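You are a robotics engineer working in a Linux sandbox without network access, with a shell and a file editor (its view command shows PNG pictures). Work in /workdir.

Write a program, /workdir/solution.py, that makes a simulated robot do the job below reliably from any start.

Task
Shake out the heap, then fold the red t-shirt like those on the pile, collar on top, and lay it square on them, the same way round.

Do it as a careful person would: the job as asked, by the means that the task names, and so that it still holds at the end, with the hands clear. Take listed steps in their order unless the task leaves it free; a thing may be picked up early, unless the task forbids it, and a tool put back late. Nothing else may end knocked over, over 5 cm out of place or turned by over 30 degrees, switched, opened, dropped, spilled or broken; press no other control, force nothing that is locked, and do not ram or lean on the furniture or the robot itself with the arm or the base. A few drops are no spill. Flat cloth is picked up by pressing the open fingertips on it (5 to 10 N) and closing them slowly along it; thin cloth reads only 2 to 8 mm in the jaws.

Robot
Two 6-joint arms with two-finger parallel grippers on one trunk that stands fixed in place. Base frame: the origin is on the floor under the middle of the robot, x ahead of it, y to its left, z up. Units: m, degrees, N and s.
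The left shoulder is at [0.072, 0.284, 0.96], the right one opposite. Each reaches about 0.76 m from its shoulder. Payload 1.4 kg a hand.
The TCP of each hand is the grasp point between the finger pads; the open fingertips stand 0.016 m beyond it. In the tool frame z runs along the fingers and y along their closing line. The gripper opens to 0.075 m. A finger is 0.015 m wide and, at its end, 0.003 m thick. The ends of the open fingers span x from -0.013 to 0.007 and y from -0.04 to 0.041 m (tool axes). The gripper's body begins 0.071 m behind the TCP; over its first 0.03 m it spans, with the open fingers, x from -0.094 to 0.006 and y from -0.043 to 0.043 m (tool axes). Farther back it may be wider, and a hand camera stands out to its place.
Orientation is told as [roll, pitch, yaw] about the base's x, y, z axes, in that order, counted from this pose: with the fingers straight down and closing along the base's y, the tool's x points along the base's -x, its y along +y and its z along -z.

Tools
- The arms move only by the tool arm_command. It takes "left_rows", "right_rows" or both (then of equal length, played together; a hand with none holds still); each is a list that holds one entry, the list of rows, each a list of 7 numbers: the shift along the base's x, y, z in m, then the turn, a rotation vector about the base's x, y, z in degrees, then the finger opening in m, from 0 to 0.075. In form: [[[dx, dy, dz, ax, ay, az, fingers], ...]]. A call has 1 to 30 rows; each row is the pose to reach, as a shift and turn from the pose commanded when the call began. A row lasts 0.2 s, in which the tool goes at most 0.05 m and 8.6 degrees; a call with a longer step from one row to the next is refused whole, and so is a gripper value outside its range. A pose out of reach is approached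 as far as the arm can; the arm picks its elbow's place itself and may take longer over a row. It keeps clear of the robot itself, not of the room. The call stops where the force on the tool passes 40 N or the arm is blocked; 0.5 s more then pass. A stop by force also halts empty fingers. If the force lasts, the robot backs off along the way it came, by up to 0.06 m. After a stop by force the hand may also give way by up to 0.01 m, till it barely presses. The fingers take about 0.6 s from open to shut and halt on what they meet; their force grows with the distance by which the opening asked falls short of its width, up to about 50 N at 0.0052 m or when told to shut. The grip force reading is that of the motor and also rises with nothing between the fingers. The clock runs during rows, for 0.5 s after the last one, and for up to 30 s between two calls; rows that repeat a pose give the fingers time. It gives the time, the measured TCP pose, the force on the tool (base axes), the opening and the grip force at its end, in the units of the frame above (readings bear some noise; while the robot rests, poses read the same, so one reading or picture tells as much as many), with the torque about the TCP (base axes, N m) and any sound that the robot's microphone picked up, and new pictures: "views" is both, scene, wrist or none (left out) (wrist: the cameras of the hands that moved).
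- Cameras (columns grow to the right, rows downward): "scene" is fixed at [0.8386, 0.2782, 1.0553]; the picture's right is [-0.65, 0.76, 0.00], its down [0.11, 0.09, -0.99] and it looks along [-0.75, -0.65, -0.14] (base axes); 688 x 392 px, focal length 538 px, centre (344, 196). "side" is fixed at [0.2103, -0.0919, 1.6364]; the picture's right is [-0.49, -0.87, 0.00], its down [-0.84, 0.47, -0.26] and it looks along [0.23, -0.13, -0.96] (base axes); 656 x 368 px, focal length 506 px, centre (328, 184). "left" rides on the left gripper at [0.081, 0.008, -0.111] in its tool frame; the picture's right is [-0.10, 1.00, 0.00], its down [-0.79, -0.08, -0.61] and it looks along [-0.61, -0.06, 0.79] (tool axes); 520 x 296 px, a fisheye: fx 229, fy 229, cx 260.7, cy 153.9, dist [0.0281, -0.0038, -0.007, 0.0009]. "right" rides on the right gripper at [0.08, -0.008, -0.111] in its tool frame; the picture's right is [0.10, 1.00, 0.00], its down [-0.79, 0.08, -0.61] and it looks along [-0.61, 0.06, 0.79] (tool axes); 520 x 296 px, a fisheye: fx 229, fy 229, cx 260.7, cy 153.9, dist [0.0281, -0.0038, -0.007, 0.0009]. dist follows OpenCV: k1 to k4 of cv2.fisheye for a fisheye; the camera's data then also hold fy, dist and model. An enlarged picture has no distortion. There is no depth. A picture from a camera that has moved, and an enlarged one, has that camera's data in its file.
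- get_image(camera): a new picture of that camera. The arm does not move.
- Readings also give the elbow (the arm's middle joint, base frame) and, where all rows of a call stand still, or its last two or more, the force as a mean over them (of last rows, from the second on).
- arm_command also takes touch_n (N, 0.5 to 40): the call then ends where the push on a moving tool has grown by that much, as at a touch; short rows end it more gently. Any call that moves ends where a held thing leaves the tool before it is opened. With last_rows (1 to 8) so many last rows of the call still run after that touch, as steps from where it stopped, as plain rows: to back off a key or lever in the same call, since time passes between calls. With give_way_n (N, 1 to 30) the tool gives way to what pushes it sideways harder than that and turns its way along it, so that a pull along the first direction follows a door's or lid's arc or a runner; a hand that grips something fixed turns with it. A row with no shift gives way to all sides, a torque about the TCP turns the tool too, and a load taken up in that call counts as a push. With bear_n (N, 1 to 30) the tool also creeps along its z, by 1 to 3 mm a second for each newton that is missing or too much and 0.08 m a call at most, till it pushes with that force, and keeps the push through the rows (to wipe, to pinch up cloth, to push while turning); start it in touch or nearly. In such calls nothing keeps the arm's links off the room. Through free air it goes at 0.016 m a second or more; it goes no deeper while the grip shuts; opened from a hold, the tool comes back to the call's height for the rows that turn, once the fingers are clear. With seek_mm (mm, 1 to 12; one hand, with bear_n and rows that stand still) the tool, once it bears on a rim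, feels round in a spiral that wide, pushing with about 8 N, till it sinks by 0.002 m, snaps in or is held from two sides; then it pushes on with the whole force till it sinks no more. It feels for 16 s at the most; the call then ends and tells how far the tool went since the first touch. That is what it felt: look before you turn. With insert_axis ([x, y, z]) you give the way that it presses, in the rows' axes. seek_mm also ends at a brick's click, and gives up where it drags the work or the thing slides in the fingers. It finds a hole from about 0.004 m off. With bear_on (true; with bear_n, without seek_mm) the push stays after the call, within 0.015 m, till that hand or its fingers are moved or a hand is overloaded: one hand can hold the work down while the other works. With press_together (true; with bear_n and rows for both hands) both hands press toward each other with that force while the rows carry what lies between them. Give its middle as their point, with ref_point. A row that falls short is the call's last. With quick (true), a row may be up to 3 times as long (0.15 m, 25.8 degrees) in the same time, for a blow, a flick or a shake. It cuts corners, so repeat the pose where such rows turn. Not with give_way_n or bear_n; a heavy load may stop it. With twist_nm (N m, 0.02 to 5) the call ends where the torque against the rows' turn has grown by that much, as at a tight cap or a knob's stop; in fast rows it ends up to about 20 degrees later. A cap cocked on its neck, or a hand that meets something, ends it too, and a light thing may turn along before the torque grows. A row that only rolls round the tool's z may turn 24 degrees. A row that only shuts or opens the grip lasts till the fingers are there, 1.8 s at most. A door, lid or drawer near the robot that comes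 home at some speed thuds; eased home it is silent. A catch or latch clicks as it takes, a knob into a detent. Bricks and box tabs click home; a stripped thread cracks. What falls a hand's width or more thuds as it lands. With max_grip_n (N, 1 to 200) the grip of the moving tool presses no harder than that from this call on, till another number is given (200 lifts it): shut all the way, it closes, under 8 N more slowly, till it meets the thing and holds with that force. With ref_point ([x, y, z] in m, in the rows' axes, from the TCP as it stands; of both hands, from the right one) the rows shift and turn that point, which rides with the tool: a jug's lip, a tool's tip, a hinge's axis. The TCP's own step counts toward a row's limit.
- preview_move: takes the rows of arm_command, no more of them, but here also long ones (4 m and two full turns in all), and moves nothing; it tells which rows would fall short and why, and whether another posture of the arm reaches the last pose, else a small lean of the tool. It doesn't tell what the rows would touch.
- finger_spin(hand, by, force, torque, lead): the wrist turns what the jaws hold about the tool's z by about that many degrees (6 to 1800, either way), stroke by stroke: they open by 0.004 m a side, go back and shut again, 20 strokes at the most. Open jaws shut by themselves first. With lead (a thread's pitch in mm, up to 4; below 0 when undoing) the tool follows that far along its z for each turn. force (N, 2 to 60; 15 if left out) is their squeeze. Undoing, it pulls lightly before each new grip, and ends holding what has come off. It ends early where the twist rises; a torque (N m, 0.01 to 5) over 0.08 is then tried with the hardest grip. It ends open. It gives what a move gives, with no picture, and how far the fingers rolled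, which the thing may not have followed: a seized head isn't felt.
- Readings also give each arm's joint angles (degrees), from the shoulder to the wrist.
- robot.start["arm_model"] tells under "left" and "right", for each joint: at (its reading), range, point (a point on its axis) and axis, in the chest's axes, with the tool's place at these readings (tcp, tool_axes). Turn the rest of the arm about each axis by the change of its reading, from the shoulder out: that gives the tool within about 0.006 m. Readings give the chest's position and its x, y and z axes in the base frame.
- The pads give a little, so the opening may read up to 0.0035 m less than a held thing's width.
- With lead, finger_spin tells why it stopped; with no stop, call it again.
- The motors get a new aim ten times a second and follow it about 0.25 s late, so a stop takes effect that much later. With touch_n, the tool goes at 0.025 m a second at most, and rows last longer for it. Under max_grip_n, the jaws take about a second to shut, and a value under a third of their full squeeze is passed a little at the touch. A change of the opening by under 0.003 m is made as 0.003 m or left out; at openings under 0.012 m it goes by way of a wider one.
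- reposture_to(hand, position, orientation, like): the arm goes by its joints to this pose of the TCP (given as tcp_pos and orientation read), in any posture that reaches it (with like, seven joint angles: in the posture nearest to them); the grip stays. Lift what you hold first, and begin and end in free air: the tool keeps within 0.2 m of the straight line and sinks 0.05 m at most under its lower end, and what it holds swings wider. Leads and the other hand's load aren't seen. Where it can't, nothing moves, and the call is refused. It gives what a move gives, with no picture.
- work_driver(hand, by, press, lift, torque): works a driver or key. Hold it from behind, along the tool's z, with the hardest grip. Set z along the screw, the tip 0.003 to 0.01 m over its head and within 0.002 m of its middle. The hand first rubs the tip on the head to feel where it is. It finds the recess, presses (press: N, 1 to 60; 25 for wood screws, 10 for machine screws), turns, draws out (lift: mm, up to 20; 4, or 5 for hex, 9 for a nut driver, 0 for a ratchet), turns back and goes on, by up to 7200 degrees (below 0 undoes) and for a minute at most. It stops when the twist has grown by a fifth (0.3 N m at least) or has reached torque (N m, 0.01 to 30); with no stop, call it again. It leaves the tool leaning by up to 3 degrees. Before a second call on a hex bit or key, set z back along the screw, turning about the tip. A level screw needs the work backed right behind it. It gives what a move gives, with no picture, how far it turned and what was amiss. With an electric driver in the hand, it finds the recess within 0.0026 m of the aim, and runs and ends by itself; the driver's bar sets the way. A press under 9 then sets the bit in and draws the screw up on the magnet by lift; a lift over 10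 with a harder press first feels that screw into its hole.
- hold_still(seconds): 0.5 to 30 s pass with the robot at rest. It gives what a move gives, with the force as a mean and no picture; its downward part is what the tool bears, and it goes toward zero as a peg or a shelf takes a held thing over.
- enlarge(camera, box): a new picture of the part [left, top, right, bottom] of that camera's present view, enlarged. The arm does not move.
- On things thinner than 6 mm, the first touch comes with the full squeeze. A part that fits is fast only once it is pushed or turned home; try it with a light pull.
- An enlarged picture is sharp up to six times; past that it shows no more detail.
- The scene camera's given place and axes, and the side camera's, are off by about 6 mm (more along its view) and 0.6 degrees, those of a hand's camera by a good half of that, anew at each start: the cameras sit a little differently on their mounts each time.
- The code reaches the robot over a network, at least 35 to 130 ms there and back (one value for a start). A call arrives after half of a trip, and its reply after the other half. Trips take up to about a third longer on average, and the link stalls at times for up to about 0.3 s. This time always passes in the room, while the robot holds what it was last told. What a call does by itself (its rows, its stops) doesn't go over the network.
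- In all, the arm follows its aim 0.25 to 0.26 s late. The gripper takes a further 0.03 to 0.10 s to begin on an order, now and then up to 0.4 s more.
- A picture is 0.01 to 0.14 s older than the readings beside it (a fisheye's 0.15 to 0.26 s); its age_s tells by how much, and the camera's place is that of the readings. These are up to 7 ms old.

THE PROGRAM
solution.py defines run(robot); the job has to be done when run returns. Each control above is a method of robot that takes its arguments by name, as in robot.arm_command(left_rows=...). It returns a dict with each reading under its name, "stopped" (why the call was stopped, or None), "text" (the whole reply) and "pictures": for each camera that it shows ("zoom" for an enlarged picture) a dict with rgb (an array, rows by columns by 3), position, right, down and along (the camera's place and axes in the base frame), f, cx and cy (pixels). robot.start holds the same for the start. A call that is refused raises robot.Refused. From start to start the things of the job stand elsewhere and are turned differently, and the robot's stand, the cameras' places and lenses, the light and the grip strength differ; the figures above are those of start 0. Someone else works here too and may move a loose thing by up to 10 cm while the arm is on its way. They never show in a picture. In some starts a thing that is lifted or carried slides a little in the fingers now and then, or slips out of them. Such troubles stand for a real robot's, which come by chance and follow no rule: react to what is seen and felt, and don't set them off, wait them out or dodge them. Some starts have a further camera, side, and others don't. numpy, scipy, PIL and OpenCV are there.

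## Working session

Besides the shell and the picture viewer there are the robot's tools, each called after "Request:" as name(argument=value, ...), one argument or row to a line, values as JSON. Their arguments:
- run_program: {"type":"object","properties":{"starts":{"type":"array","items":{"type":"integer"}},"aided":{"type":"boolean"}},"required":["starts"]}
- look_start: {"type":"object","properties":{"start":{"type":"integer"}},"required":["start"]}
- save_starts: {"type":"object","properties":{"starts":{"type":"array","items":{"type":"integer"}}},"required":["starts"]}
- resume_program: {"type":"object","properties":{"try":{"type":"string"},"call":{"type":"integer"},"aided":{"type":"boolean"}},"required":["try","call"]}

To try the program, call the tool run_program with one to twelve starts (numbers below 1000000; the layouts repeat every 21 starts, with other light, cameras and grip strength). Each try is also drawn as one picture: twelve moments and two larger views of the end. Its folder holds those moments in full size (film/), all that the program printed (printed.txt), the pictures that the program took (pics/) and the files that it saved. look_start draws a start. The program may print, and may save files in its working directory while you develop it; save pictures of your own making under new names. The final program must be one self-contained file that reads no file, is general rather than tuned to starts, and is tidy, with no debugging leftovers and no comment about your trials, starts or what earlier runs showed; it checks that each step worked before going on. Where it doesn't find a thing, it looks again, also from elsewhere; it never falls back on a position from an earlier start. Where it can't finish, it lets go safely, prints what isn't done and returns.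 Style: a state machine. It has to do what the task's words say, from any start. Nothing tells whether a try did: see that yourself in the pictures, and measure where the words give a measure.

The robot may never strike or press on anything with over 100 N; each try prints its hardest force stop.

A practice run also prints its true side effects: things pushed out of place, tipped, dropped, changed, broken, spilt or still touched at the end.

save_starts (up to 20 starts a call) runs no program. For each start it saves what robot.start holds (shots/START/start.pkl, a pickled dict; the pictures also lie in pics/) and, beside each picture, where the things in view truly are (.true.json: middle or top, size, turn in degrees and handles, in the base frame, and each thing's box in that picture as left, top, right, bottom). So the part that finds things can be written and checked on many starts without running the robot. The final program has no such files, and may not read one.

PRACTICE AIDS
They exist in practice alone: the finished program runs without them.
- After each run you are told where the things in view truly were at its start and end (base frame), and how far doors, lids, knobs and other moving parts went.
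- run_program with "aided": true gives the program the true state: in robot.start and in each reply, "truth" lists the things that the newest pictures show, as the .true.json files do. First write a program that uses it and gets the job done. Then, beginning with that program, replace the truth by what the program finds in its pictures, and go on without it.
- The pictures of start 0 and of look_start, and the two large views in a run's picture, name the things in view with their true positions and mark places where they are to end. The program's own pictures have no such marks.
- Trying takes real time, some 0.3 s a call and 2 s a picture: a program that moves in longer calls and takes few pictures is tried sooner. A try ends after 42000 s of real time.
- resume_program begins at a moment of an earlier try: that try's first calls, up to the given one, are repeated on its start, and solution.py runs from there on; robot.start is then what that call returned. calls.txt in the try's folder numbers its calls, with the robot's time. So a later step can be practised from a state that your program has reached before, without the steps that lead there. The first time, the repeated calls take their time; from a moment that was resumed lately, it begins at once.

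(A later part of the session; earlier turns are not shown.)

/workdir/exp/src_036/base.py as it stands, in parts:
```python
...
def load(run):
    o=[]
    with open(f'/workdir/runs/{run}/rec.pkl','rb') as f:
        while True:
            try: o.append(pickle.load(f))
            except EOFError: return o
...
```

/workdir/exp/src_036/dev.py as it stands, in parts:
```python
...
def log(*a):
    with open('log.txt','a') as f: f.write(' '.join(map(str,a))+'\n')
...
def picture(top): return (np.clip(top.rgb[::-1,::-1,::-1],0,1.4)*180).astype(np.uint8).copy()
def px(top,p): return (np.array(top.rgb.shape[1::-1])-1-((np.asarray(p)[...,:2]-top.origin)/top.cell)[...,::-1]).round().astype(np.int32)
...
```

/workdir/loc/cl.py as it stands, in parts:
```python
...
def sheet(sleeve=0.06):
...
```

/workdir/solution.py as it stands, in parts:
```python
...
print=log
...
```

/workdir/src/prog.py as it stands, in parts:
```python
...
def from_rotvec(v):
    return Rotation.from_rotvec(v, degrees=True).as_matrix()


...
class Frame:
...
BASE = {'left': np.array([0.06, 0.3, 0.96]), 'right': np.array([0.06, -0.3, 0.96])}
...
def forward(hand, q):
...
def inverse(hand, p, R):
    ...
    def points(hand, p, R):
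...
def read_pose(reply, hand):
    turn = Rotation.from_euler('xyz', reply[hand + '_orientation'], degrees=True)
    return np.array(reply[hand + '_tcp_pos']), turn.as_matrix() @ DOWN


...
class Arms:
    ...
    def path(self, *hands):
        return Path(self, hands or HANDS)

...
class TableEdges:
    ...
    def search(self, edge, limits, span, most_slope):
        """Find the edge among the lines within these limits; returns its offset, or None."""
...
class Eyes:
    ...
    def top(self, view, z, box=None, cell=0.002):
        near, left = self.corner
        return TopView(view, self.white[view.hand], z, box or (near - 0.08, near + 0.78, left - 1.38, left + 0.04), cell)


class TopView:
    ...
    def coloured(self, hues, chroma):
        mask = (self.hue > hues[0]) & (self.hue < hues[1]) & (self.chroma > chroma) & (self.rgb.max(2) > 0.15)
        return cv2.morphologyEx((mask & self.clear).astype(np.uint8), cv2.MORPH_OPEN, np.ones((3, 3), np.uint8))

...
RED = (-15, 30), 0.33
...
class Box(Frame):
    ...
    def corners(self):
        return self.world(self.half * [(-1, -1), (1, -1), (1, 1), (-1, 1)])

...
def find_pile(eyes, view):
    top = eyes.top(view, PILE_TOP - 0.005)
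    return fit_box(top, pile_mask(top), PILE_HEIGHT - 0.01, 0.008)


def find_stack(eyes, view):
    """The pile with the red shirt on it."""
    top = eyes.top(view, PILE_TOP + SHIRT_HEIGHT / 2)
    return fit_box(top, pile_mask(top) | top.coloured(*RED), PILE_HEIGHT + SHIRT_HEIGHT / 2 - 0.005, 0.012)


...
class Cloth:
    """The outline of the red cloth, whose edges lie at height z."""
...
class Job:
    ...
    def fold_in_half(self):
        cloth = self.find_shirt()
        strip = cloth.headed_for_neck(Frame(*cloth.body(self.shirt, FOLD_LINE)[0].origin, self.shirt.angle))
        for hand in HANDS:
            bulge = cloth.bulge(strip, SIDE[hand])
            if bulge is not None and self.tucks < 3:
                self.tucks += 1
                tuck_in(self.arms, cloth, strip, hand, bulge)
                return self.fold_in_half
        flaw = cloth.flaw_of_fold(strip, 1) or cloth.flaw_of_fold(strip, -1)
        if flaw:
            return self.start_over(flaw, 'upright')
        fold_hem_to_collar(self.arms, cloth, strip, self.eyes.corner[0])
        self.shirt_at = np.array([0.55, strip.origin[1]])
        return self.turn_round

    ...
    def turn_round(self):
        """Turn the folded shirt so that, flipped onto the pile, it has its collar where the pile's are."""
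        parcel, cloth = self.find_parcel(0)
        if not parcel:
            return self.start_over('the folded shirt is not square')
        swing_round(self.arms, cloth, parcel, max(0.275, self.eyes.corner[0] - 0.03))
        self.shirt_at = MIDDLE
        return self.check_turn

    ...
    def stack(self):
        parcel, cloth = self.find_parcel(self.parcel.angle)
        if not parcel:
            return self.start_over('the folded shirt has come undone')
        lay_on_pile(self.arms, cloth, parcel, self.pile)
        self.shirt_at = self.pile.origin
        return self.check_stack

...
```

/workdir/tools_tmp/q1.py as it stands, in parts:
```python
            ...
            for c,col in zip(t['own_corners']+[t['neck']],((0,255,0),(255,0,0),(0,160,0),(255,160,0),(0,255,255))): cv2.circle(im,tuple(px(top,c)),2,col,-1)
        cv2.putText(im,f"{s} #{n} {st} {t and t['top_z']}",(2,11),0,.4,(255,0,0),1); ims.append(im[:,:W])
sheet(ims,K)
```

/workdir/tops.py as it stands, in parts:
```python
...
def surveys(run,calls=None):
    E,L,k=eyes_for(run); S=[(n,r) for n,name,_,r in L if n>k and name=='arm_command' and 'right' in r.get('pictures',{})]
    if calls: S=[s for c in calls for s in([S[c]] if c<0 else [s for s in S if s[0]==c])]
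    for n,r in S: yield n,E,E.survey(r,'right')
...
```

```bash
cd /workdir; for s in 170 176; do echo == $s; awk '/== take_off/{f=1} f' runs/036_start$s/log.txt | awk '/== inspect_shirt/{f=1} f' | grep -v "offset\|neckline\|^#.*g[0-9]* $" | cut -c1-200 | awk 'NR<=45'; done
```

```text
== 170
== inspect_shirt call 102 t 367 min 88
    find_cloth . . -> area 0.024 len 0.202 hem 0.00
  >> shake_by_ends .
#105 t377.3 32s | l [0.434 0.208 0.789] F[-3  2  0] w30.0 g0 | r [0.394 0.049 0.78 ] F[2 2 2] w30.0 g0  left hand out of reach, approached as far as the arm can: row 3 (row 3: the arm would meet the o
inspect_shirt: left hand out of reach, approached as far as the arm can: row 3 (row 3: the arm would meet the other arm; short by 0.013 m and 0.0 degrees)
== inspect_shirt call 108 t 381 min 90
    find_cloth . . -> area 0.025 len 0.202 hem 0.00
  >> shake_by_ends .
#111 t391.2 23s | l [0.475 0.187 0.809] F[2 1 0] w30.0 g0 | r [0.382 0.054 0.817] F[-4 -4  0] w30.0 g0  left hand out of reach, approached as far as the arm can: row 1 (row 1: the arm would meet the o
inspect_shirt: left hand out of reach, approached as far as the arm can: row 1 (row 1: the arm would meet the other arm; short by 0.006 m and 0.0 degrees)
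== inspect_shirt call 114 t 395 min 91
    find_cloth . . -> area 0.025 len 0.204 hem 0.00
  >> shake_by_ends .
  >> move_to_middle .
== inspect_shirt call 120 t 415 min 96
    find_cloth . . -> area 0.027 len 0.210 hem 0.00
  >> shake_by_ends .
  >> move_to_middle .
== inspect_shirt call 126 t 436 min 101
    find_cloth . . -> area 0.029 len 0.188 hem 0.00
  >> shake_by_ends .
    held stretch 0.280 half_span 0.168 [14, 70]
    held shake half_span 0.168 [14, 70]
    held stretch 0.280 half_span 0.173 [14, 70]
    held lay_away 0.295 half_span 0.173 [14, 70]
== inspect_shirt call 137 t 467 min 110
    find_cloth . . -> area 0.061 len 0.232 hem 0.68
    body Frame([  0.535   0.028 -23.371]) half 0.173 neck [ 0.209 -0.085] sleeves [-1.0, -1.0] ['a sleeve is turned in', 'a sleeve is turned in']
  >> shake_by_hem . ([0.605 0.181], [ 0.479 -0.107])
    held stretch 0.150 half_span 0.150 [22, 22]
    held draw_to 0.295 half_span 0.150 [22, 22]
    held fling 0.295 half_span 0.150 [22, 22]
== inspect_shirt call 146 t 493 min 115
    find_cloth . . -> area 0.123 len 0.460 hem 0.51
  >> shake_by_ends . ([0.609 0.167], [ 0.577 -0.177])
    held stretch 0.280 half_span 0.186 [-9, 18]
    held shake half_span 0.186 [-9, 18]
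    held stretch 0.280 half_span 0.188 [-9, 18]
    held lay_away 0.295 half_span 0.188 [-9, 18]
== inspect_shirt call 156 t 524 min 120
    find_cloth . . -> area 0.118 len 0.346 hem 0.40
  >> shake_by_ends . ([0.669 0.187], [0.359 0.141])
    held stretch 0.280 half_span 0.253 [26, 54]
    held shake half_span 0.253 [26, 54]
    held stretch 0.280 half_span 0.259 [26, 54]
== 176
== inspect_shirt call 100 t 350 min 98
    find_cloth . . -> area 0.022 len 0.180 hem 0.00
  >> shake_by_ends .
    held stretch 0.280 half_span 0.154 [-43, 13]
    held shake half_span 0.154 [-43, 13]
    held stretch 0.280 half_span 0.158 [-43, 13]
    held lay_away 0.295 half_span 0.158 [-43, 13]
== inspect_shirt call 112 t 384 min 110
    find_cloth . . -> area 0.096 len 0.330 hem 0.72
    body Frame([ 0.362 -0.014 -5.433]) half 0.158 neck [ 0.314 -0.029] sleeves [0.196, 0.141] ['a shoulder is turned in', 'a sleeve is turned in']
  >> shake_by_hem . ([0.38  0.152], [ 0.356 -0.08 ])
    held stretch 0.150 half_span 0.116 [5, 5]
    held draw_to 0.295 half_span 0.116 [5, 5]
    held fling 0.295 half_span 0.116 [5, 5]
== inspect_shirt call 121 t 410 min 115
    find_cloth . . -> area 0.110 len 0.452 hem 0.70
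    body Frame([ 0.32  -0.035  1.705]) half 0.145 neck [ 0.412 -0.006] sleeves [0.195, 0.154] ['a shoulder is turned in', 'a shoulder is turned in']
  >> shake_by_ends . ([0.658 0.17 ], [ 0.662 -0.144])
    held stretch 0.280 half_span 0.159 [-10, 17]
    held shake half_span 0.159 [-10, 17]
    held stretch 0.280 half_span 0.164 [-10, 17]
    held lay_away 0.295 half_span 0.164 [-10, 17]
== inspect_shirt call 130 t 445 min 121
    find_cloth . . -> area 0.106 len 0.376 hem 0.53
  >> shake_by_ends . ([ 0.328 -0.098], [ 0.668 -0.18 ])
#132 t454.0 15s | l [ 0.34  -0.097  0.814] F[-6  7  0] w35.0 g0 | r [ 0.649 -0.188  0.822] F[-3 -2  2] w35.0 g0  right hand out of reach, approached as far as the arm can: row 20 (row 20: the arm woul
inspect_shirt: right hand out of reach, approached as far as the arm can: row 20 (row 20: the arm would meet the other arm; short by 0.015 m and 0.0 degrees)
== inspect_shirt call 135 t 458 min 122
    find_cloth . . -> area 0.107 len 0.376 hem 0.54
  >> shake_by_ends . ([0.668 0.144], [ 0.328 -0.098])
    held stretch 0.280 half_span 0.221 [41, 92]
    held shake half_span 0.221 [41, 92]
    held stretch 0.280 half_span 0.221 [41, 92]
    held lay_away 0.295 half_span 0.221 [41, 92]
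== inspect_shirt call 145 t 492 min 131
    find_cloth . . -> area 0.107 len 0.306 hem 0.54
  >> shake_by_ends . ([ 0.384 -0.176], [ 0.668 -0.204])
    held stretch 0.280 half_span 0.266 [28, 56]
    held shake half_span 0.266 [28, 56]
    held stretch 0.280 half_span 0.266 [28, 56]
    held lay_away 0.295 half_span 0.266 [28, 56]
== inspect_shirt call 155 t 522 min 137
    find_cloth . . -> area 0.084 len 0.276 hem 0.46
  >> shake_by_ends .
    held stretch 0.280 half_span 0.261 [3, 11]
```

```bash
cd /workdir; cat runs/036_start186/log.txt | grep -v "offset\|neckline\|^#.*g[0-9]* $" | cut -c1-190 | awk 'NR<=75'; cat seq.py
```

```text
== find_table call 0 t 0 min 0
== park_tray call 1 t 6 min 0
    find_tray . . -> Box([ 0.659  0.119 25.89 ] [0.187 0.252])
  > slide_tray . Box([  0.659   0.119 115.89 ] [0.252 0.187]) Frame([ 0.79 -0.39  0.  ])
== park_tray call 5 t 22 min 1
    find_tray . . -> Box([ 0.55   0.057 77.387] [0.25 0.19])
  > slide_tray . Box([ 0.55   0.057 77.387] [0.25 0.19]) Frame([ 0.79 -0.39  0.  ])
== park_tray call 9 t 40 min 4
    find_tray . . -> Box([ 0.765 -0.365  3.299] [0.247 0.192])
== inspect_shirt call 10 t 44 min 4
    find_cloth . . -> area 0.031 len 0.202 hem 0.34
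  >> shake_by_ends .
    held stretch 0.280 half_span 0.171 [-94, -46]
    held shake half_span 0.171 [-94, -46]
    held stretch 0.280 half_span 0.174 [-94, -46]
    held lay_away 0.390 half_span 0.174 [-94, -46]
== inspect_shirt call 21 t 77 min 20
    find_cloth . . -> area 0.070 len 0.278 hem 0.65
    body Frame([ 0.45  -0.065 15.726]) half 0.127 neck [0.267 0.064] sleeves [0.174, 0.068] ['a shoulder is turned in', 'a sleeve is turned in']
  >> shake_by_hem . ([0.428 0.054], [ 0.506 -0.176])
    held stretch 0.150 half_span 0.125 [-18, -18]
    held draw_to 0.390 half_span 0.125 [-18, -18]
    held fling 0.390 half_span 0.125 [-18, -18]
== inspect_shirt call 30 t 105 min 32
    find_cloth . . -> area 0.078 len 0.372 hem 0.68
    body Frame([ 0.397 -0.001 -5.092]) half 0.131 neck [0.336 0.053] sleeves [0.112, 0.087] ['a sleeve is turned in', 'a sleeve is turned in']
  >> shake_by_ends . ([0.668 0.072], [ 0.566 -0.166])
    held stretch 0.280 half_span 0.147 [5, 40]
    held shake half_span 0.147 [5, 40]
    held stretch 0.280 half_span 0.147 [5, 40]
    held lay_away 0.390 half_span 0.147 [5, 40]
== inspect_shirt call 40 t 137 min 45
    find_cloth . . -> area 0.071 len 0.296 hem 0.70
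    body Frame([ 0.464 -0.059 20.255]) half 0.135 neck [0.281 0.061] sleeves [0.154, 0.099] ['a shoulder is turned in', 'a sleeve is turned in']
  >> shake_by_hem . ([0.428 0.066], [ 0.53  -0.176])
    held stretch 0.150 half_span 0.133 [-21, -21]
    held draw_to 0.390 half_span 0.133 [-21, -21]
    held fling 0.390 half_span 0.133 [-21, -21]
== inspect_shirt call 49 t 162 min 52
    find_cloth . . -> area 0.101 len 0.400 hem 0.83
    body Frame([ 0.397  0.003 -1.554]) half 0.138 neck [0.372 0.003] sleeves [0.166, 0.135] ['a side is turned in', 'a sleeve is turned in']
  >> shake_by_ends . ([0.668 0.116], [ 0.668 -0.134])
    held stretch 0.280 half_span 0.127 [-14, 18]
    held shake half_span 0.127 [-14, 18]
    held stretch 0.280 half_span 0.128 [-14, 18]
    held lay_away 0.390 half_span 0.128 [-14, 18]
== inspect_shirt call 58 t 193 min 63
    find_cloth . . -> area 0.084 len 0.316 hem 0.76
    body Frame([ 0.415  0.021 -4.288]) half 0.135 neck [ 0.296 -0.006] sleeves [0.169, 0.149] ['a shoulder is turned in', 'a shoulder is turned in']
  >> shake_by_hem . ([0.43  0.148], [ 0.418 -0.102])
    held stretch 0.150 half_span 0.123 [2, 2]
    held draw_to 0.390 half_span 0.123 [2, 2]
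    held fling 0.390 half_span 0.123 [2, 2]
== inspect_shirt call 67 t 219 min 72
    find_cloth . . -> area 0.100 len 0.404 hem 0.75
    body Frame([ 0.397 -0.004  2.729]) half 0.123 neck [ 0.385 -0.001] sleeves [0.137, 0.169] ['a sleeve is turned in', 'a shoulder is turned in']
  >> shake_by_ends . ([0.668 0.126], [ 0.666 -0.152])
    held stretch 0.280 half_span 0.158 [-16, 14]
    held shake half_span 0.158 [-16, 14]
    held stretch 0.280 half_span 0.159 [-16, 14]
    held lay_away 0.390 half_span 0.159 [-16, 14]
== inspect_shirt call 77 t 250 min 82
    find_cloth . . -> area 0.085 len 0.308 hem 0.75
    body Frame([ 0.435  0.038 -7.583]) half 0.149 neck [0.282 0.005] sleeves [0.176, 0.188] ['a shoulder is turned in', 'a shoulder is turned in']
  >> shake_by_hem . ([0.462 0.18 ], [ 0.43  -0.104])
    held stretch 0.150 half_span 0.137 [6, 6]
    held draw_to 0.390 half_span 0.137 [6, 6]
    held fling 0.390 half_span 0.137 [6, 6]
== inspect_shirt call 86 t 276 min 87
    find_cloth . . -> area 0.120 len 0.408 hem 0.86
    body Frame([ 0.395  0.007 -1.064]) half 0.144 neck [ 0.389 -0.001] sleeves [0.179, 0.197] ['a side is turned in', 'a side is turned in']
  >> shake_by_ends . ([0.668 0.164], [ 0.668 -0.178])
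    held stretch 0.280 half_span 0.169 [-12, 12]
    held shake half_span 0.169 [-12, 12]
    held stretch 0.280 half_span 0.171 [-12, 12]
"""seq.py RUN N,N.. [max per row] : one row of shirt top views per start -> view/a.jpg"""
import sys,os; sys.path.insert(0,'/workdir'); 
from tops import *
run=sys.argv[1]; K=int(sys.argv[3]) if len(sys.argv)>3 else 9; skip=int(sys.argv[4]) if len(sys.argv)>4 else 0; ims=[]
for s in sys.argv[2].split(','):
    R=f'{run}_start{s}'; txt=open(f'/workdir/runs/{R}/log.txt').read().split('\n'); calls={}; n=0
    for i,l in enumerate(txt):
        if l.startswith('#'): n=int(l[1:].split()[0])
        if 'find_cloth' in l: calls[n]=next((x.split()[1].replace('shake_by_','') for x in txt[i+1:i+9] if x.startswith(('  >','=='))),'')
    row=[]; last=None; L=load(R)
    for n,E,v in surveys(R,list(calls)):
        t=next((t for t in L[n][3].get('truth',[]) if t['name'].startswith('red')),None)
        if t and last is not None and abs(np.array(t['own_corners'])-last).max()<.01: continue
        last=t and np.array(t['own_corners']); y=0 if not t or abs(t['centre'][1])<.15 else t['centre'][1]
        top=E.top(v,CLOTH_Z,(.19,.87,y-.29,y+.29),.58/(1600//K)); im=picture(top)
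        if t:
            for c,col in zip(t['own_corners']+[t['neck']],((0,255,0),(255,0,0),(0,160,0),(255,160,0),(0,255,255))): cv2.circle(im,tuple(px(top,c)),3,col,-1)
        cv2.putText(im,f"{s} #{n} {t and t['lies_open']} {calls[n]}",(2,11),0,.4,(255,0,0),1); row.append(im)
    row=row[skip:skip+K]; ims+=row+[np.zeros_like(im)]*(K-len(row))
if os.path.exists('view/a.jpg'): os.remove('view/a.jpg')
sheet(ims,K)
```

```bash
cd /workdir; python3 seq.py 036 186,170,176,175 10 && for d in runs/036_*; do echo $d $(grep -c "shake_by_ends\|shake_by_hem" $d/log.txt) $(awk '/== fold_left/{print $6,$8; exit}' $d/log.txt) $(awk '/== fold_left/{exit} />> /{printf "%s ",$2}' $d/log.txt | sed 's/shake_by_//g'); done
```

```text
runs/036_start168 4 196 62 ends hem turn_over ends ends
runs/036_start170 16 95 25 ends hem
runs/036_start172 7 293 84 ends hem turn_over ends hem hem ends hem
runs/036_start175 5 211 61 ends ends hem turn_over ends hem
runs/036_start176 11 96 24 ends hem
runs/036_start177 2 90 20 ends hem
runs/036_start178 2 114 30 ends hem
runs/036_start179 6 250 74 ends hem turn_over ends hem ends hem
runs/036_start181 6 245 74 ends hem turn_over ends ends ends hem
runs/036_start182 2 95 20 ends hem
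runs/036_start184 3 163 48 ends hem turn_over ends
runs/036_start186 18 ends hem ends hem ends hem ends hem ends hem ends move_to_middle ends ends hem turn_over ends hem ends hem
```

View /workdir/view/a.jpg

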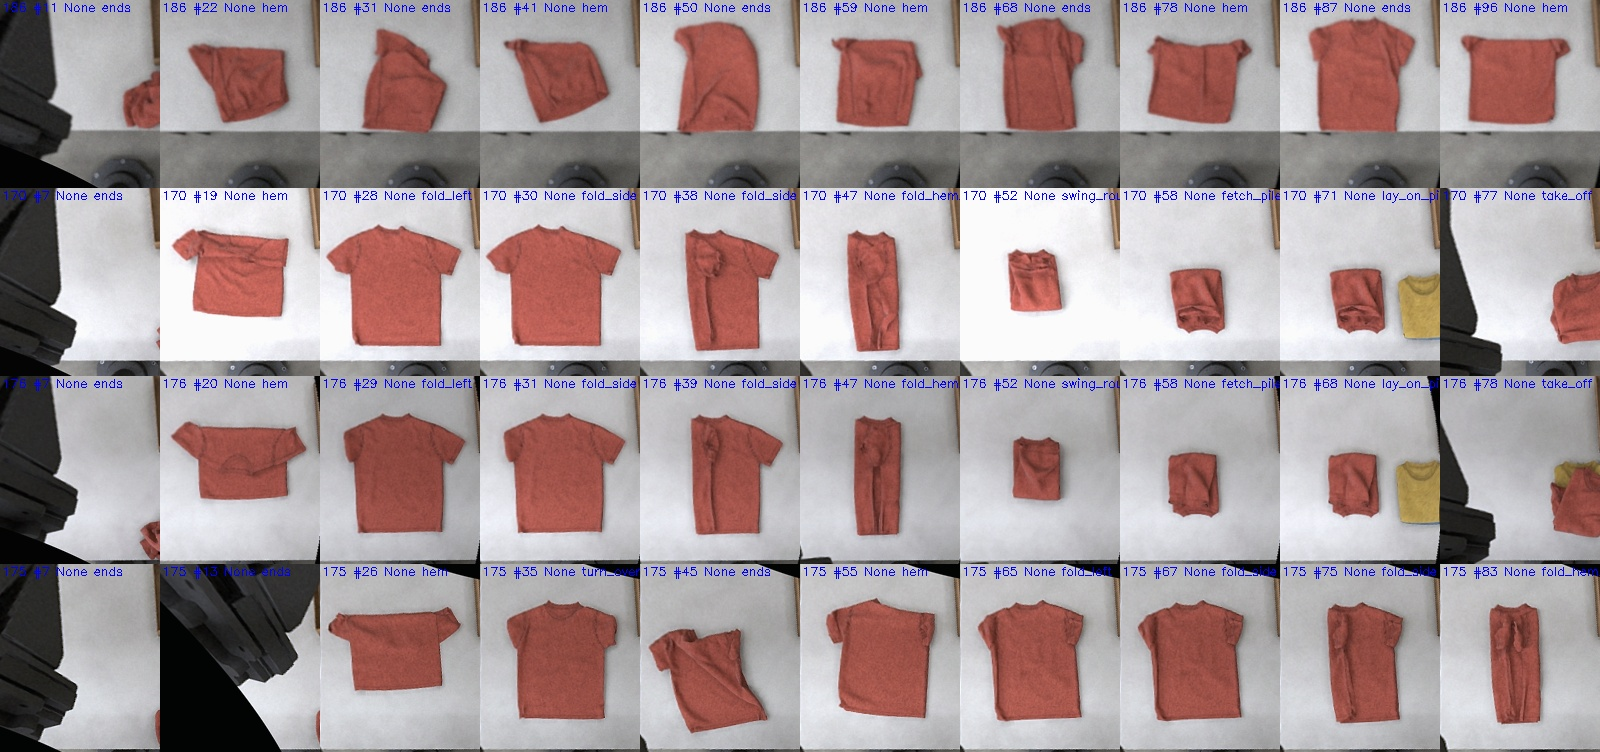

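```bash
cd /workdir; cat > /tmp/g2.py <<'E'
import sys,cv2,numpy as np
sys.path.insert(0,'/workdir')
from tops import *
run=sys.argv[1]; states=sys.argv[3].split(','); cols=int(sys.argv[4]); cell=float(sys.argv[5]) if len(sys.argv)>5 else .001; ims=[]
for s in sys.argv[2].split(','):
    R=f'{run}_start{s}'; txt=open(f'/workdir/runs/{R}/log.txt').read().split('\n'); n=0; st=''; calls={}
    for l in txt:
        if l.startswith('#'): n=int(l[1:].split()[0])
        if l.startswith('=='): st=l.split()[1]
        if st=='take_off': break
        if ('find_cloth' in l or 'find_stack' in l) and st in states: calls[st]=n
    for st,(n,E,v) in zip(calls,surveys(R,list(calls.values()))):
        z={'turn_round':.755,'check_turn':.755,'stack':.755,'check_stack':.797,'finish':.797}.get(st,.75)
        c=Cloth(E,v,z); x,y=(c.points.min(0)+c.points.max(0))/2
        h=.24 if st.startswith('fold') else .145
        t=E.top(v,z,(x-h,x+h,y-.13,y+.13),cell); im=np.clip(t.rgb[::-1,::-1,::-1]*255/np.percentile(t.rgb[...,0][t.coloured(*RED)>0],99.5),0,255).astype(np.uint8).copy()
        cv2.putText(im,f"{s} #{n} {st}",(2,11),0,.4,(255,0,0),1); ims.append(im)
sheet(ims,cols)
E
python3 /tmp/g2.py 036 168,170,172,175,176,177,178,179,181,182,184 check_turn 6; for s in 168 170 172 175 176 177 178 179 181 182 184; do echo $s $(awk '/fold_hem_to_collar/{f=1} /== turn_round/{f=0} f' runs/036_start$s/log.txt | grep "^#" | grep -o "w[0-9.]* g[0-9]*" | tr '\n' ' '); done
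```

```text
168 w44.6 g0 w45.3 g0 w44.6 g0 w45.3 g0 w1.9 g50 w4.3 g11 w30.1 g0 w30.4 g0 w30.1 g0 w30.4 g0
170 w45.3 g0 w44.5 g0 w45.3 g0 w44.4 g0 w3.8 g52 w4.0 g52 w29.7 g0 w30.0 g0
172 w45.6 g0 w44.5 g0 w45.6 g0 w44.5 g0 w6.1 g13 w4.8 g12 w29.9 g0 w29.9 g0
175 w45.3 g0 w45.3 g0 w45.3 g0 w45.1 g0 w3.2 g8 w4.6 g8 w30.1 g0 w30.4 g0
176 w44.5 g0 w44.8 g0 w44.5 g0 w44.8 g0 w4.9 g14 w4.2 g6 w29.6 g0 w30.0 g0
177 w44.7 g0 w45.3 g0 w44.7 g0 w45.1 g0 w4.8 g11 w4.8 g8 w29.7 g0 w29.9 g0
178 w44.6 g0 w44.5 g0 w44.6 g0 w44.5 g0 w4.2 g54 w4.9 g15 w29.8 g0 w29.8 g0 w29.8 g0 w29.8 g0
179 w44.7 g0 w45.1 g0 w44.5 g0 w45.1 g0 w4.0 g17 w4.2 g53 w29.9 g0 w30.0 g0
181 w44.6 g0 w44.6 g0 w44.6 g0 w44.6 g0 w4.3 g51 w4.7 g18 w30.2 g0 w30.6 g0 w30.2 g0 w30.6 g0
182 w44.5 g0 w44.5 g0 w44.5 g0 w44.5 g0 w4.8 g14 w4.8 g58 w29.6 g0 w29.6 g0
184 w45.6 g0 w45.6 g0 w45.2 g0 w45.6 g0 w5.1 g51 w4.8 g51 w29.9 g0 w29.6 g0
```

View /workdir/view/a.jpg

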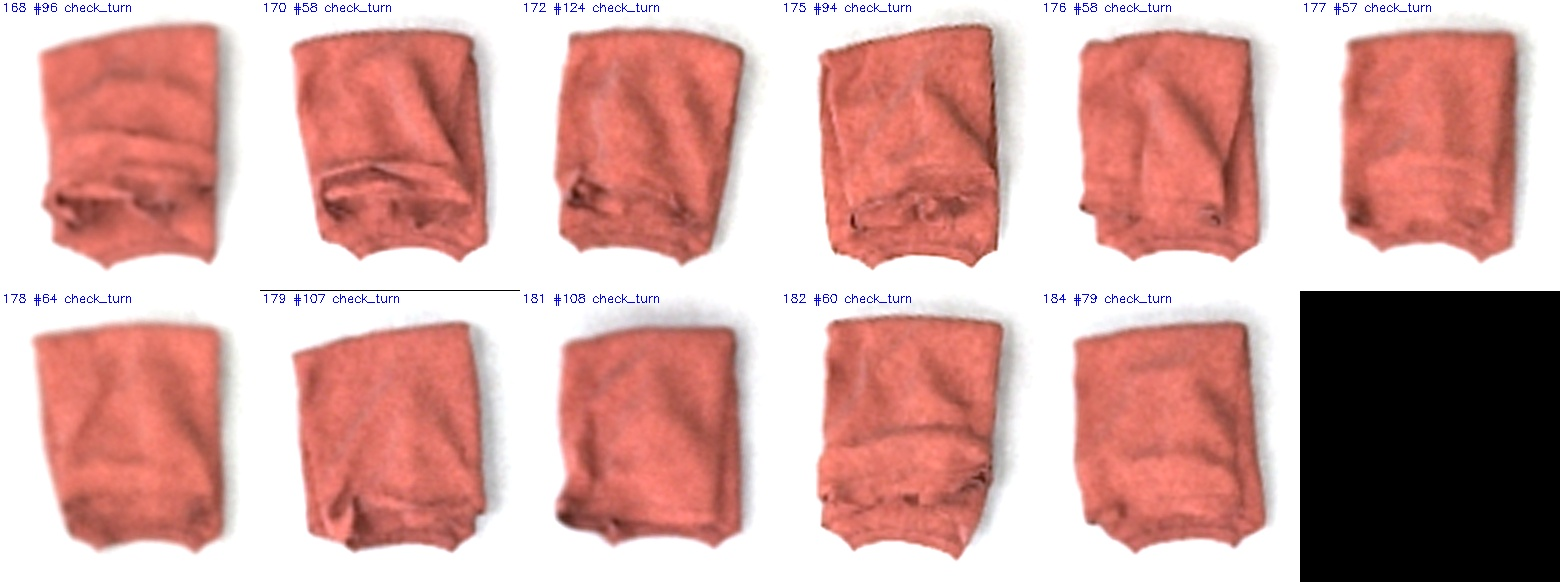

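```bash
cd /workdir; python3 - <<'E'
import glob,re
for d in sorted(glob.glob('runs/036_*')):
    L=open(d+'/log.txt').read().split('\n'); o=[]
    for i,l in enumerate(L):
        if l.startswith('  > push'):
            c=[m for m in L[i+1:i+5] if m.startswith('#')][:3]
            f=lambda m:re.search(r'r \[(.*?)\] F\[(.*?)\]',m)
            z=[(float(f(m).group(1).split()[2]),int(f(m).group(2).split()[2])) for m in c if f(m)]
            nxt=next((m for m in L[i+1:i+12] if 'find_stack' in m or 'find_pile' in m),'')
            sz=re.findall(r'\] \[(.*?)\]',nxt)
            o.append('%s%s %s>%s'%('R' if '180. ' in l.split(']')[0]+' ' and l.split(']')[0].split()[-1].startswith('180') else 'n',z[0],z[1] if len(z)>1 else '',sz[0] if sz else '?')+(' STOP' if any('force' in m for m in c) else ''))
    print(d[-3:],' | '.join(o))
E
awk '/== return_tray/{f=1} f' runs/036_start181/log.txt | cut -c1-170 | head -50
```

```text
168 R(0.756, 1) (0.757, -1)>0.228 0.204 | n(0.756, 2) (0.757, -1)>0.227 0.201 | n(0.757, 2) (0.766, 2)>0.223 0.199
170 R(0.758, 1) (0.759, -2)>0.207 0.176 | n(0.761, 4) (0.764, -1)>0.249 0.207 | n(0.776, 7) (0.781, 3)>0.249 0.207 | n(0.77, 7) (0.778, 2)>0.247 0.22 
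172 R(0.756, 2) (0.757, -2)>0.213 0.199 | n(0.756, 4) (0.759, -1)>0.207 0.192 | n(0.761, 4) (0.772, 1)>0.205 0.204
175 R(0.76, 0) (0.761, -2)>0.196 0.224 | n(0.766, 1) (0.758, 4)>0.186 0.22  | n(0.76, 4) (0.767, 2)>0.183 0.217
176 R(0.762, 4) (0.762, -1)>0.205 0.173 | n(0.758, 2) (0.756, 4)>0.172 0.202 | n(0.755, 3) (0.756, -2)>0.172 0.202
177 R(0.761, 2) (0.763, -2)>0.213 0.186 | n(0.76, 6) (0.765, 1)>0.203 0.174 | n(0.76, 2) (0.774, 2)>0.181 0.208
178 R(0.759, 2) (0.761, -2)>0.22 0.2  | n(0.755, 5) (0.756, -1)>0.189 0.217 | n(0.755, 3) (0.756, 0)>0.198 0.212 | n(0.757, 1) (0.771, 2)>0.198 0.214
179 R(0.756, 1) (0.758, -1)>0.214 0.203 STOP | n(0.768, 0) (0.757, 3)>0.21  0.205 | n(0.758, 4) (0.761, 0)>0.212 0.195 | n(0.764, 2) (0.777, 1)>0.209 0.188 | n(0.764, 3) (0.776, 2)>0.218 0.201
181 R(0.762, 3) (0.762, -3)>0.204 0.189 | n(0.76, 2) (0.76, 5)>0.204 0.19  | n(0.76, 6) (0.769, 3)>0.201 0.19 
182 R(0.761, 3) (0.764, -1)>0.195 0.226 | n(0.758, 3) (0.761, -1)>0.19  0.225 | n(0.759, 3) (0.761, 0)>0.188 0.222
184 R(0.758, 3) (0.758, -2)>0.209 0.206 | n(0.755, 5) (0.759, 0)>0.207 0.2   | n(0.767, 4) (0.772, 3)>0.209 0.207
186 
== return_tray call 139 t 469 min 120
#140 t471.3 6s | r [ 0.453 -0.29   1.343] F[1 0 0] w0.0 g40 
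    find_tray . . -> Box([ 0.81  -0.383  3.774] [0.257 0.196])
  > slide_tray . Box([ 0.81  -0.383  3.774] [0.257 0.196]) Box([ 0.491  0.1   83.542] [0.251 0.193])
#141 t480.0 21s | r [ 0.723 -0.291  0.786] F[4 0 1] w5.0 g17 
#142 t484.6 14s | r [0.402 0.02  0.777] F[4 1 1] w4.3 g14 
#143 t486.4 4s | r [0.387 0.024 0.853] F[ 0  0 -2] w40.3 g0 
== return_tray call 143 t 486 min 121
#144 t490.0 7s | r [ 0.315 -0.001  1.339] F[1 1 2] w0.0 g39 
    find_tray . . -> Box([ 0.516  0.063 77.151] [0.253 0.194])
  > slide_tray . Box([ 0.516  0.063 77.151] [0.253 0.194]) Box([ 0.491  0.1   83.542] [0.251 0.193])
#145 t498.5 20s | r [0.407 0.007 0.784] F[-1  0  1] w4.7 g18 
#146 t499.7 5s | r [0.398 0.023 0.785] F[-2 -4  0] w4.7 g17 
#147 t501.5 5s | r [0.388 0.028 0.855] F[-1 -1 -2] w39.6 g0 
== return_tray call 147 t 502 min 121
#148 t505.1 11s | r [0.315 0.001 1.343] F[ 1 -1 -3] w0.0 g40 
    find_tray . . -> Box([ 0.515  0.075 76.705] [0.252 0.194])
  > slide_tray . Box([ 0.515  0.075 76.705] [0.252 0.194]) Box([ 0.491  0.1   83.542] [0.251 0.193])
#149 t513.9 23s | r [0.406 0.019 0.786] F[-2 -1  2] w4.3 g16 
#150 t515.1 5s | r [0.399 0.023 0.786] F[ 0 -2  0] w4.3 g17 
#151 t516.9 5s | r [0.389 0.025 0.853] F[ 0  0 -2] w40.3 g0 
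== return_tray call 151 t 517 min 122
#152 t520.4 10s | r [0.316 0.001 1.339] F[-1 -3 -6] w0.0 g39 
    find_tray . . -> Box([ 0.515  0.078 77.626] [0.252 0.194])
  > slide_tray . Box([ 0.515  0.078 77.626] [0.252 0.194]) Box([ 0.491  0.1   83.542] [0.251 0.193])
#153 t529.5 25s | r [0.405 0.021 0.784] F[-2  0  1] w4.3 g16 
#154 t530.4 5s | r [0.4   0.025 0.784] F[-1 -3  0] w4.3 g14 
#155 t532.2 5s | r [0.388 0.025 0.852] F[ 1  0 -2] w40.3 g0 
== return_tray call 155 t 532 min 123
#156 t535.8 11s | r [0.314 0.003 1.341] F[ 1  0 -2] w0.0 g40 
    find_tray . . -> Box([ 0.517  0.08  77.64 ] [0.253 0.194])
  > slide_tray . Box([ 0.517  0.08  77.64 ] [0.253 0.194]) Box([ 0.491  0.1   83.542] [0.251 0.193])
#157 t544.3 23s | r [0.408 0.023 0.785] F[-1  0  1] w5.0 g11 
#158 t545.8 6s | r [0.404 0.026 0.785] F[ 2  0 -1] w4.0 g16 
#159 t547.6 5s | r [0.388 0.026 0.854] F[-1  0 -3] w40.0 g0 
== return_tray call 159 t 548 min 123
#160 t551.2 10s | r [0.315 0.001 1.341] F[ 1  0 -1] w0.0 g39 
    find_tray . . -> Box([ 0.518  0.082 79.009] [0.252 0.194])
  > slide_tray . Box([ 0.518  0.082 79.009] [0.252 0.194]) Box([ 0.491  0.1   83.542] [0.251 0.193])
#161 t560.0 23s | r [0.412 0.024 0.786] F[-4 -1  1] w4.3 g16 
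#162 t561.0 4s | r [0.404 0.028 0.784] F[ 4 -2  1] w4.0 g15 
#163 t562.8 5s | r [0.388 0.026 0.854] F[-2 -1 -3] w40.0 g0 
== finish call 163 t 563 min 124
#164 t567.4 13s | r [ 0.411 -0.47   1.344] F[0 1 0] w0.0 g38 
    find_stack . . -> Box([ 0.578 -0.654 20.553] [0.201 0.19 ])
Not done: the tray is not back in its place
```

```bash
cd /workdir; cat > /tmp/g3.py <<'E'
import sys,cv2,numpy as np
sys.path.insert(0,'/workdir')
from tops import *
R=sys.argv[1]; calls=list(map(int,sys.argv[2].split(','))); ims=[]
for n,E,v in surveys(R,calls):
    b=find_stack(E,v) if len(sys.argv)>3 else find_pile(E,v); x,y=b.origin
    t=E.top(v,.777,(x-.17,x+.17,y-.17,y+.17),.0012); im=picture(t); cv2.polylines(im,[px(t,b.corners())],True,(0,0,0),1); cv2.putText(im,f"#{n}",(2,11),0,.4,(255,0,0),1); ims.append(im)
sheet(ims,len(ims))
E
grep -n "find_pile\|tow \|== " runs/036_start170/log.txt | sed -n '12,32p' | cut -c1-150; python3 /tmp/g3.py 036_start170 86,90,94,98,102; grep -i "yellow\|blue" runs/036_start170/*.txt | head -5 | cut -c1-250; ls runs/036_start170
```

```text
112:== fetch_pile call 58 t 210 min 63
114:    find_pile . . -> Box([ 0.547 -0.834 59.255] [0.175 0.214])
118:  > tow . [-0.038  0.047] [  0.547  -0.834 -30.745] [  0.489  -0.556 -27.868]
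121:== fetch_pile call 63 t 223 min 64
123:    find_pile . . -> Box([ 0.503 -0.568 71.023] [0.176 0.206])
125:  > tow . [-0.019  0.035] [  0.503  -0.568 -18.977] [  0.448  -0.322 -17.558]
128:== fetch_pile call 66 t 237 min 65
130:    find_pile . . -> Box([ 0.443 -0.329 78.023] [0.176 0.21 ])
132:  > tow . [0.016 0.044] [  0.443  -0.329 -11.977] [ 0.435 -0.222 -0.335]
135:== fetch_pile call 69 t 250 min 66
137:    find_pile . . -> Box([ 0.433 -0.237  4.269] [0.208 0.175])
139:== stack call 70 t 255 min 66
151:== check_stack call 76 t 278 min 79
156:== take_off call 78 t 282 min 79
166:== take_off call 84 t 301 min 85
170:== return_pile call 85 t 305 min 85
172:    find_pile . . -> Box([ 0.433 -0.238  3.738] [0.208 0.176])
178:== return_pile call 89 t 317 min 86
180:    find_pile . . -> Box([ 0.456 -0.51   2.881] [0.207 0.176])
186:== return_pile call 93 t 332 min 87
188:    find_pile . . -> Box([ 0.429 -0.717 75.703] [0.249 0.207])
calls.txt
film
film.png
log.txt
pics
printed.txt
rec.pkl
solution.py
```

View /workdir/view/a.jpg

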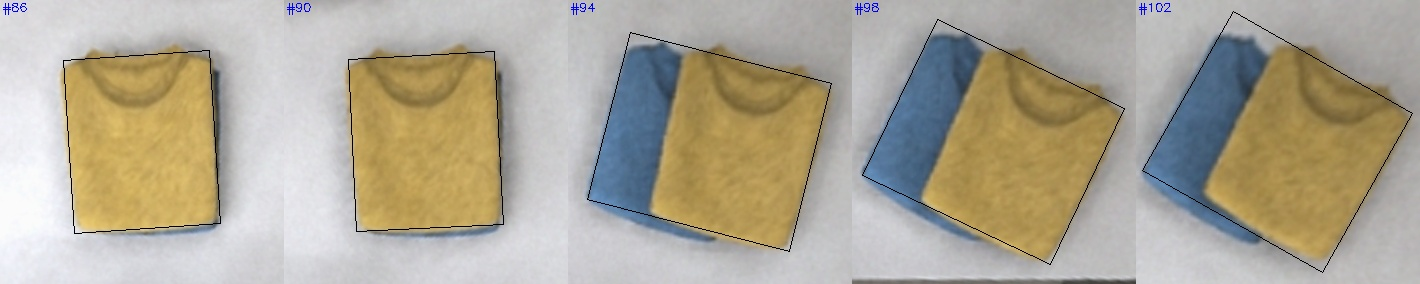

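```bash
cd /workdir; cat tops.py | head -30; cat > /tmp/g4.py <<'E'
import sys,cv2,numpy as np
sys.path.insert(0,'/workdir')
from tops import *
for s in sys.argv[2].split(','):
    R=f'{sys.argv[1]}_start{s}'; L=open(f'/workdir/runs/{R}/log.txt').read().split('\n'); rec=load(R); calls=[]
    for i,l in enumerate(L):
        if l.startswith('  > push'): calls.append([int(m[1:].split()[0]) for m in L[i+1:i+6] if m.startswith('#')])
    if not calls: continue
    (n,E,v),=surveys(R,[calls[0][0]-1]); je=E.joint_errors['right']; print(s,'errors',np.round(je,1))
    for c in calls:
        try: k=next(k for k in c if len(rec[k][2].get('right_rows',[[]])[0])>9 and k>c[0]+1)
        except StopIteration: continue
        p0,R0=read_pose(rec[k-1][3],'right'); rows=np.array(rec[k][2]['right_rows'][0]); o=[]
        for r in (rows[0],rows[(len(rows)-5)//2],rows[-6]):
            p,Rr=p0+r[:3],from_rotvec(r[3:6])@R0; q=inverse('right',p,Rr)
            if q is None: continue
            tp,tR=forward('right',q+je); tips=[tp+tR@[0,y,.016] for y in(-.04,.04)]
            o.append('r%.2f nom %.0f est %s'%(np.linalg.norm((p-BASE['right'])[:2]),1000*((p+Rr[:,2]*.016)[2]-.74),[int(1000*(t[2]-.74)) for t in tips]))
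        print('  ',k,' | '.join(o))
E
python3 /tmp/g4.py 036 170,168,172,177,179,181,184; grep -B3 -A3 "force" runs/036_start179/log.txt | cut -c1-220
```

```text
"""tops.py RUN[:calls] ... [-w half] : top views of the surveys around the red cloth -> view/a.jpg"""
import sys,os; sys.path.insert(0,'/workdir/src')
from dev import *
from prog import *
def eyes_for(run):
    E=Eyes(None); L=load(run)
    if L[0][3]['t']>1: B=load(os.environ.get('BASE','031')+run[3:]); E.calibrate(B[0][3]); E.calibrate(B[1][3]); return E,L,0
    E.calibrate(L[0][3]); k=0
    for n,_,kw,r in L[1:]:
        if not r.get('pictures'): continue
        ok=E.corner is not None; E.calibrate(r); k=n
        if ok: break
    return E,L,k
def surveys(run,calls=None):
    E,L,k=eyes_for(run); S=[(n,r) for n,name,_,r in L if n>k and name=='arm_command' and 'right' in r.get('pictures',{})]
    if calls: S=[s for c in calls for s in([S[c]] if c<0 else [s for s in S if s[0]==c])]
    for n,r in S: yield n,E,E.survey(r,'right')
if __name__=='__main__':
    a=sys.argv[1:]; o=dict(w=.3,c=6,z=CLOTH_Z,p=.0025)
    while a[0].startswith('-'): o[a[0][1]]=float(a[1]); a=a[2:]
    ims=[]
    for spec in a:
        run,*c=spec.split(':')
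        for n,E,v in surveys(run,c and [int(x) for x in c[0].split(',')]):
            cl=find_cloth(E,v); x,y=(cl.points.min(0)+cl.points.max(0))/2 if cl else (.5,0); w=o['w']
            im=picture(E.top(v,o['z'],(x-w,x+w,y-w,y+w),o['p'])); cv2.putText(im,f"{run.replace('_start',':')} #{n} {x:.2f},{y:.2f}",(2,11),0,.38,(255,0,0),1); ims.append(im)
    if os.path.exists('view/a.jpg'): os.remove('view/a.jpg')
    sheet(ims,int(o['c']))
170 errors [-0.8  2.2 -2.3  3.8 -0.1 -4.5]
   89 r0.39 nom 5 est [-2, 5] | r0.39 nom 5 est [-3, 4] | r0.41 nom 6 est [-5, 3]
   93 r0.44 nom 12 est [8, 0] | r0.49 nom 13 est [7, -1] | r0.54 nom 13 est [6, -1]
   97 r0.50 nom 28 est [21, 14] | r0.53 nom 29 est [20, 14] | r0.56 nom 29 est [20, 13]
   101 r0.51 nom 25 est [12, 12] | r0.57 nom 26 est [12, 10] | r0.62 nom 27 est [11, 9]
168 errors [ 0.3  0.4 -0.2  0.8  1.2 -1.8]
   117 r0.40 nom 2 est [2, 4] | r0.39 nom 2 est [1, 4] | r0.40 nom 3 est [1, 4]
   121 r0.43 nom 5 est [5, 2] | r0.45 nom 5 est [5, 2] | r0.46 nom 5 est [5, 1]
   125 r0.47 nom 13 est [12, 9] | r0.49 nom 13 est [12, 9] | r0.50 nom 13 est [12, 9]
172 errors [-0.2  1.1 -1.2  1.7  0.5  2.6]
   145 r0.41 nom 3 est [1, 2] | r0.37 nom 3 est [1, 2] | r0.38 nom 4 est [0, 2]
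   149 r0.40 nom 6 est [4, 2] | r0.44 nom 7 est [3, 2] | r0.50 nom 8 est [2, 1]
   153 r0.54 nom 19 est [13, 13] | r0.59 nom 20 est [12, 13] | r0.62 nom 20 est [12, 13]
177 errors [-0.5  1.  -0.9  1.7 -0.3 -2.5]
   81 r0.38 nom 8 est [3, 7] | r0.38 nom 8 est [2, 7] | r0.41 nom 9 est [2, 6]
   85 r0.42 nom 13 est [10, 5] | r0.49 nom 13 est [9, 4] | r0.56 nom 14 est [9, 4]
   89 r0.54 nom 21 est [15, 14] | r0.55 nom 22 est [15, 13] | r0.57 nom 22 est [15, 13]
179 errors [ 0.3  0.9 -1.1  1.4  1.  -2.6]
   135 r0.38 nom 4 est [2, 5] | r0.38 nom 4 est [1, 5] | r0.41 nom 4 est [1, 5]
   141 r0.40 nom 6 est [7, 2] | r0.42 nom 6 est [7, 2] | r0.43 nom 7 est [7, 2]
   145 r0.43 nom 8 est [8, 3] | r0.50 nom 8 est [8, 2] | r0.57 nom 9 est [8, 2]
   149 r0.55 nom 25 est [20, 17] | r0.60 nom 25 est [20, 17] | r0.63 nom 26 est [20, 16]
   153 r0.62 nom 24 est [20, 17] | r0.63 nom 24 est [21, 17] | r0.64 nom 24 est [20, 16]
181 errors [-0.5  0.2 -0.5  0.4 -1.4  3. ]
   129 r0.40 nom 7 est [5, 5] | r0.39 nom 7 est [5, 5] | r0.42 nom 8 est [5, 4]
   134 r0.38 nom 8 est [5, 7] | r0.40 nom 8 est [5, 8] | r0.42 nom 8 est [5, 8]
   138 r0.46 nom 16 est [13, 16] | r0.50 nom 16 est [13, 16] | r0.52 nom 16 est [13, 16]
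184 errors [-0.3  0.7 -0.8  1.1  0.7 -0.7]
   105 r0.40 nom 3 est [2, 4] | r0.35 nom 3 est [1, 4] | r0.34 nom 3 est [1, 4]
   109 r0.34 nom 6 est [6, 3] | r0.42 nom 7 est [6, 2] | r0.51 nom 7 est [5, 2]
   113 r0.57 nom 19 est [16, 14] | r0.62 nom 20 est [16, 14] | r0.65 nom 20 est [16, 14]
  > push . [ -0.008   0.084 -90.    180.   ] [ 0.43  -0.222  9.017] [ 0.495 -0.469 11.623]
#133 t471.7 23s | r [ 0.403 -0.091  0.756] F[-1 -1  1] w74.5 g0 
#134 t472.9 13s | r [ 0.403 -0.127  0.758] F[ 4  4 -1] w74.5 g0 
#135 t475.0 55s | r [ 0.44  -0.255  0.757] F[0 1 1] w74.5 g0 stopped in row 8 (right hand): the force on the tool passed its limit at 40 N (the readings are from after the stop); the commanded pose is now the measured on
return_pile: stopped in row 8 (right hand): the force on the tool passed its limit at 40 N (the readings are from after the stop); the commanded pose is now the measured one
#136 t477.0 32s | l [0.373 0.353 1.21 ] F[-2  0 -2] w30.0 g0 | r [ 0.433 -0.239  0.861] F[ 0 -1 -3] w30.1 g0  stops so far: 1, the hardest at 40 N
== return_pile call 136 t 477 min 131
#137 t480.4 27s | r [ 0.43  -0.174  1.344] F[2 0 4] w0.0 g39  stops so far: 1, the hardest at 40 N
```

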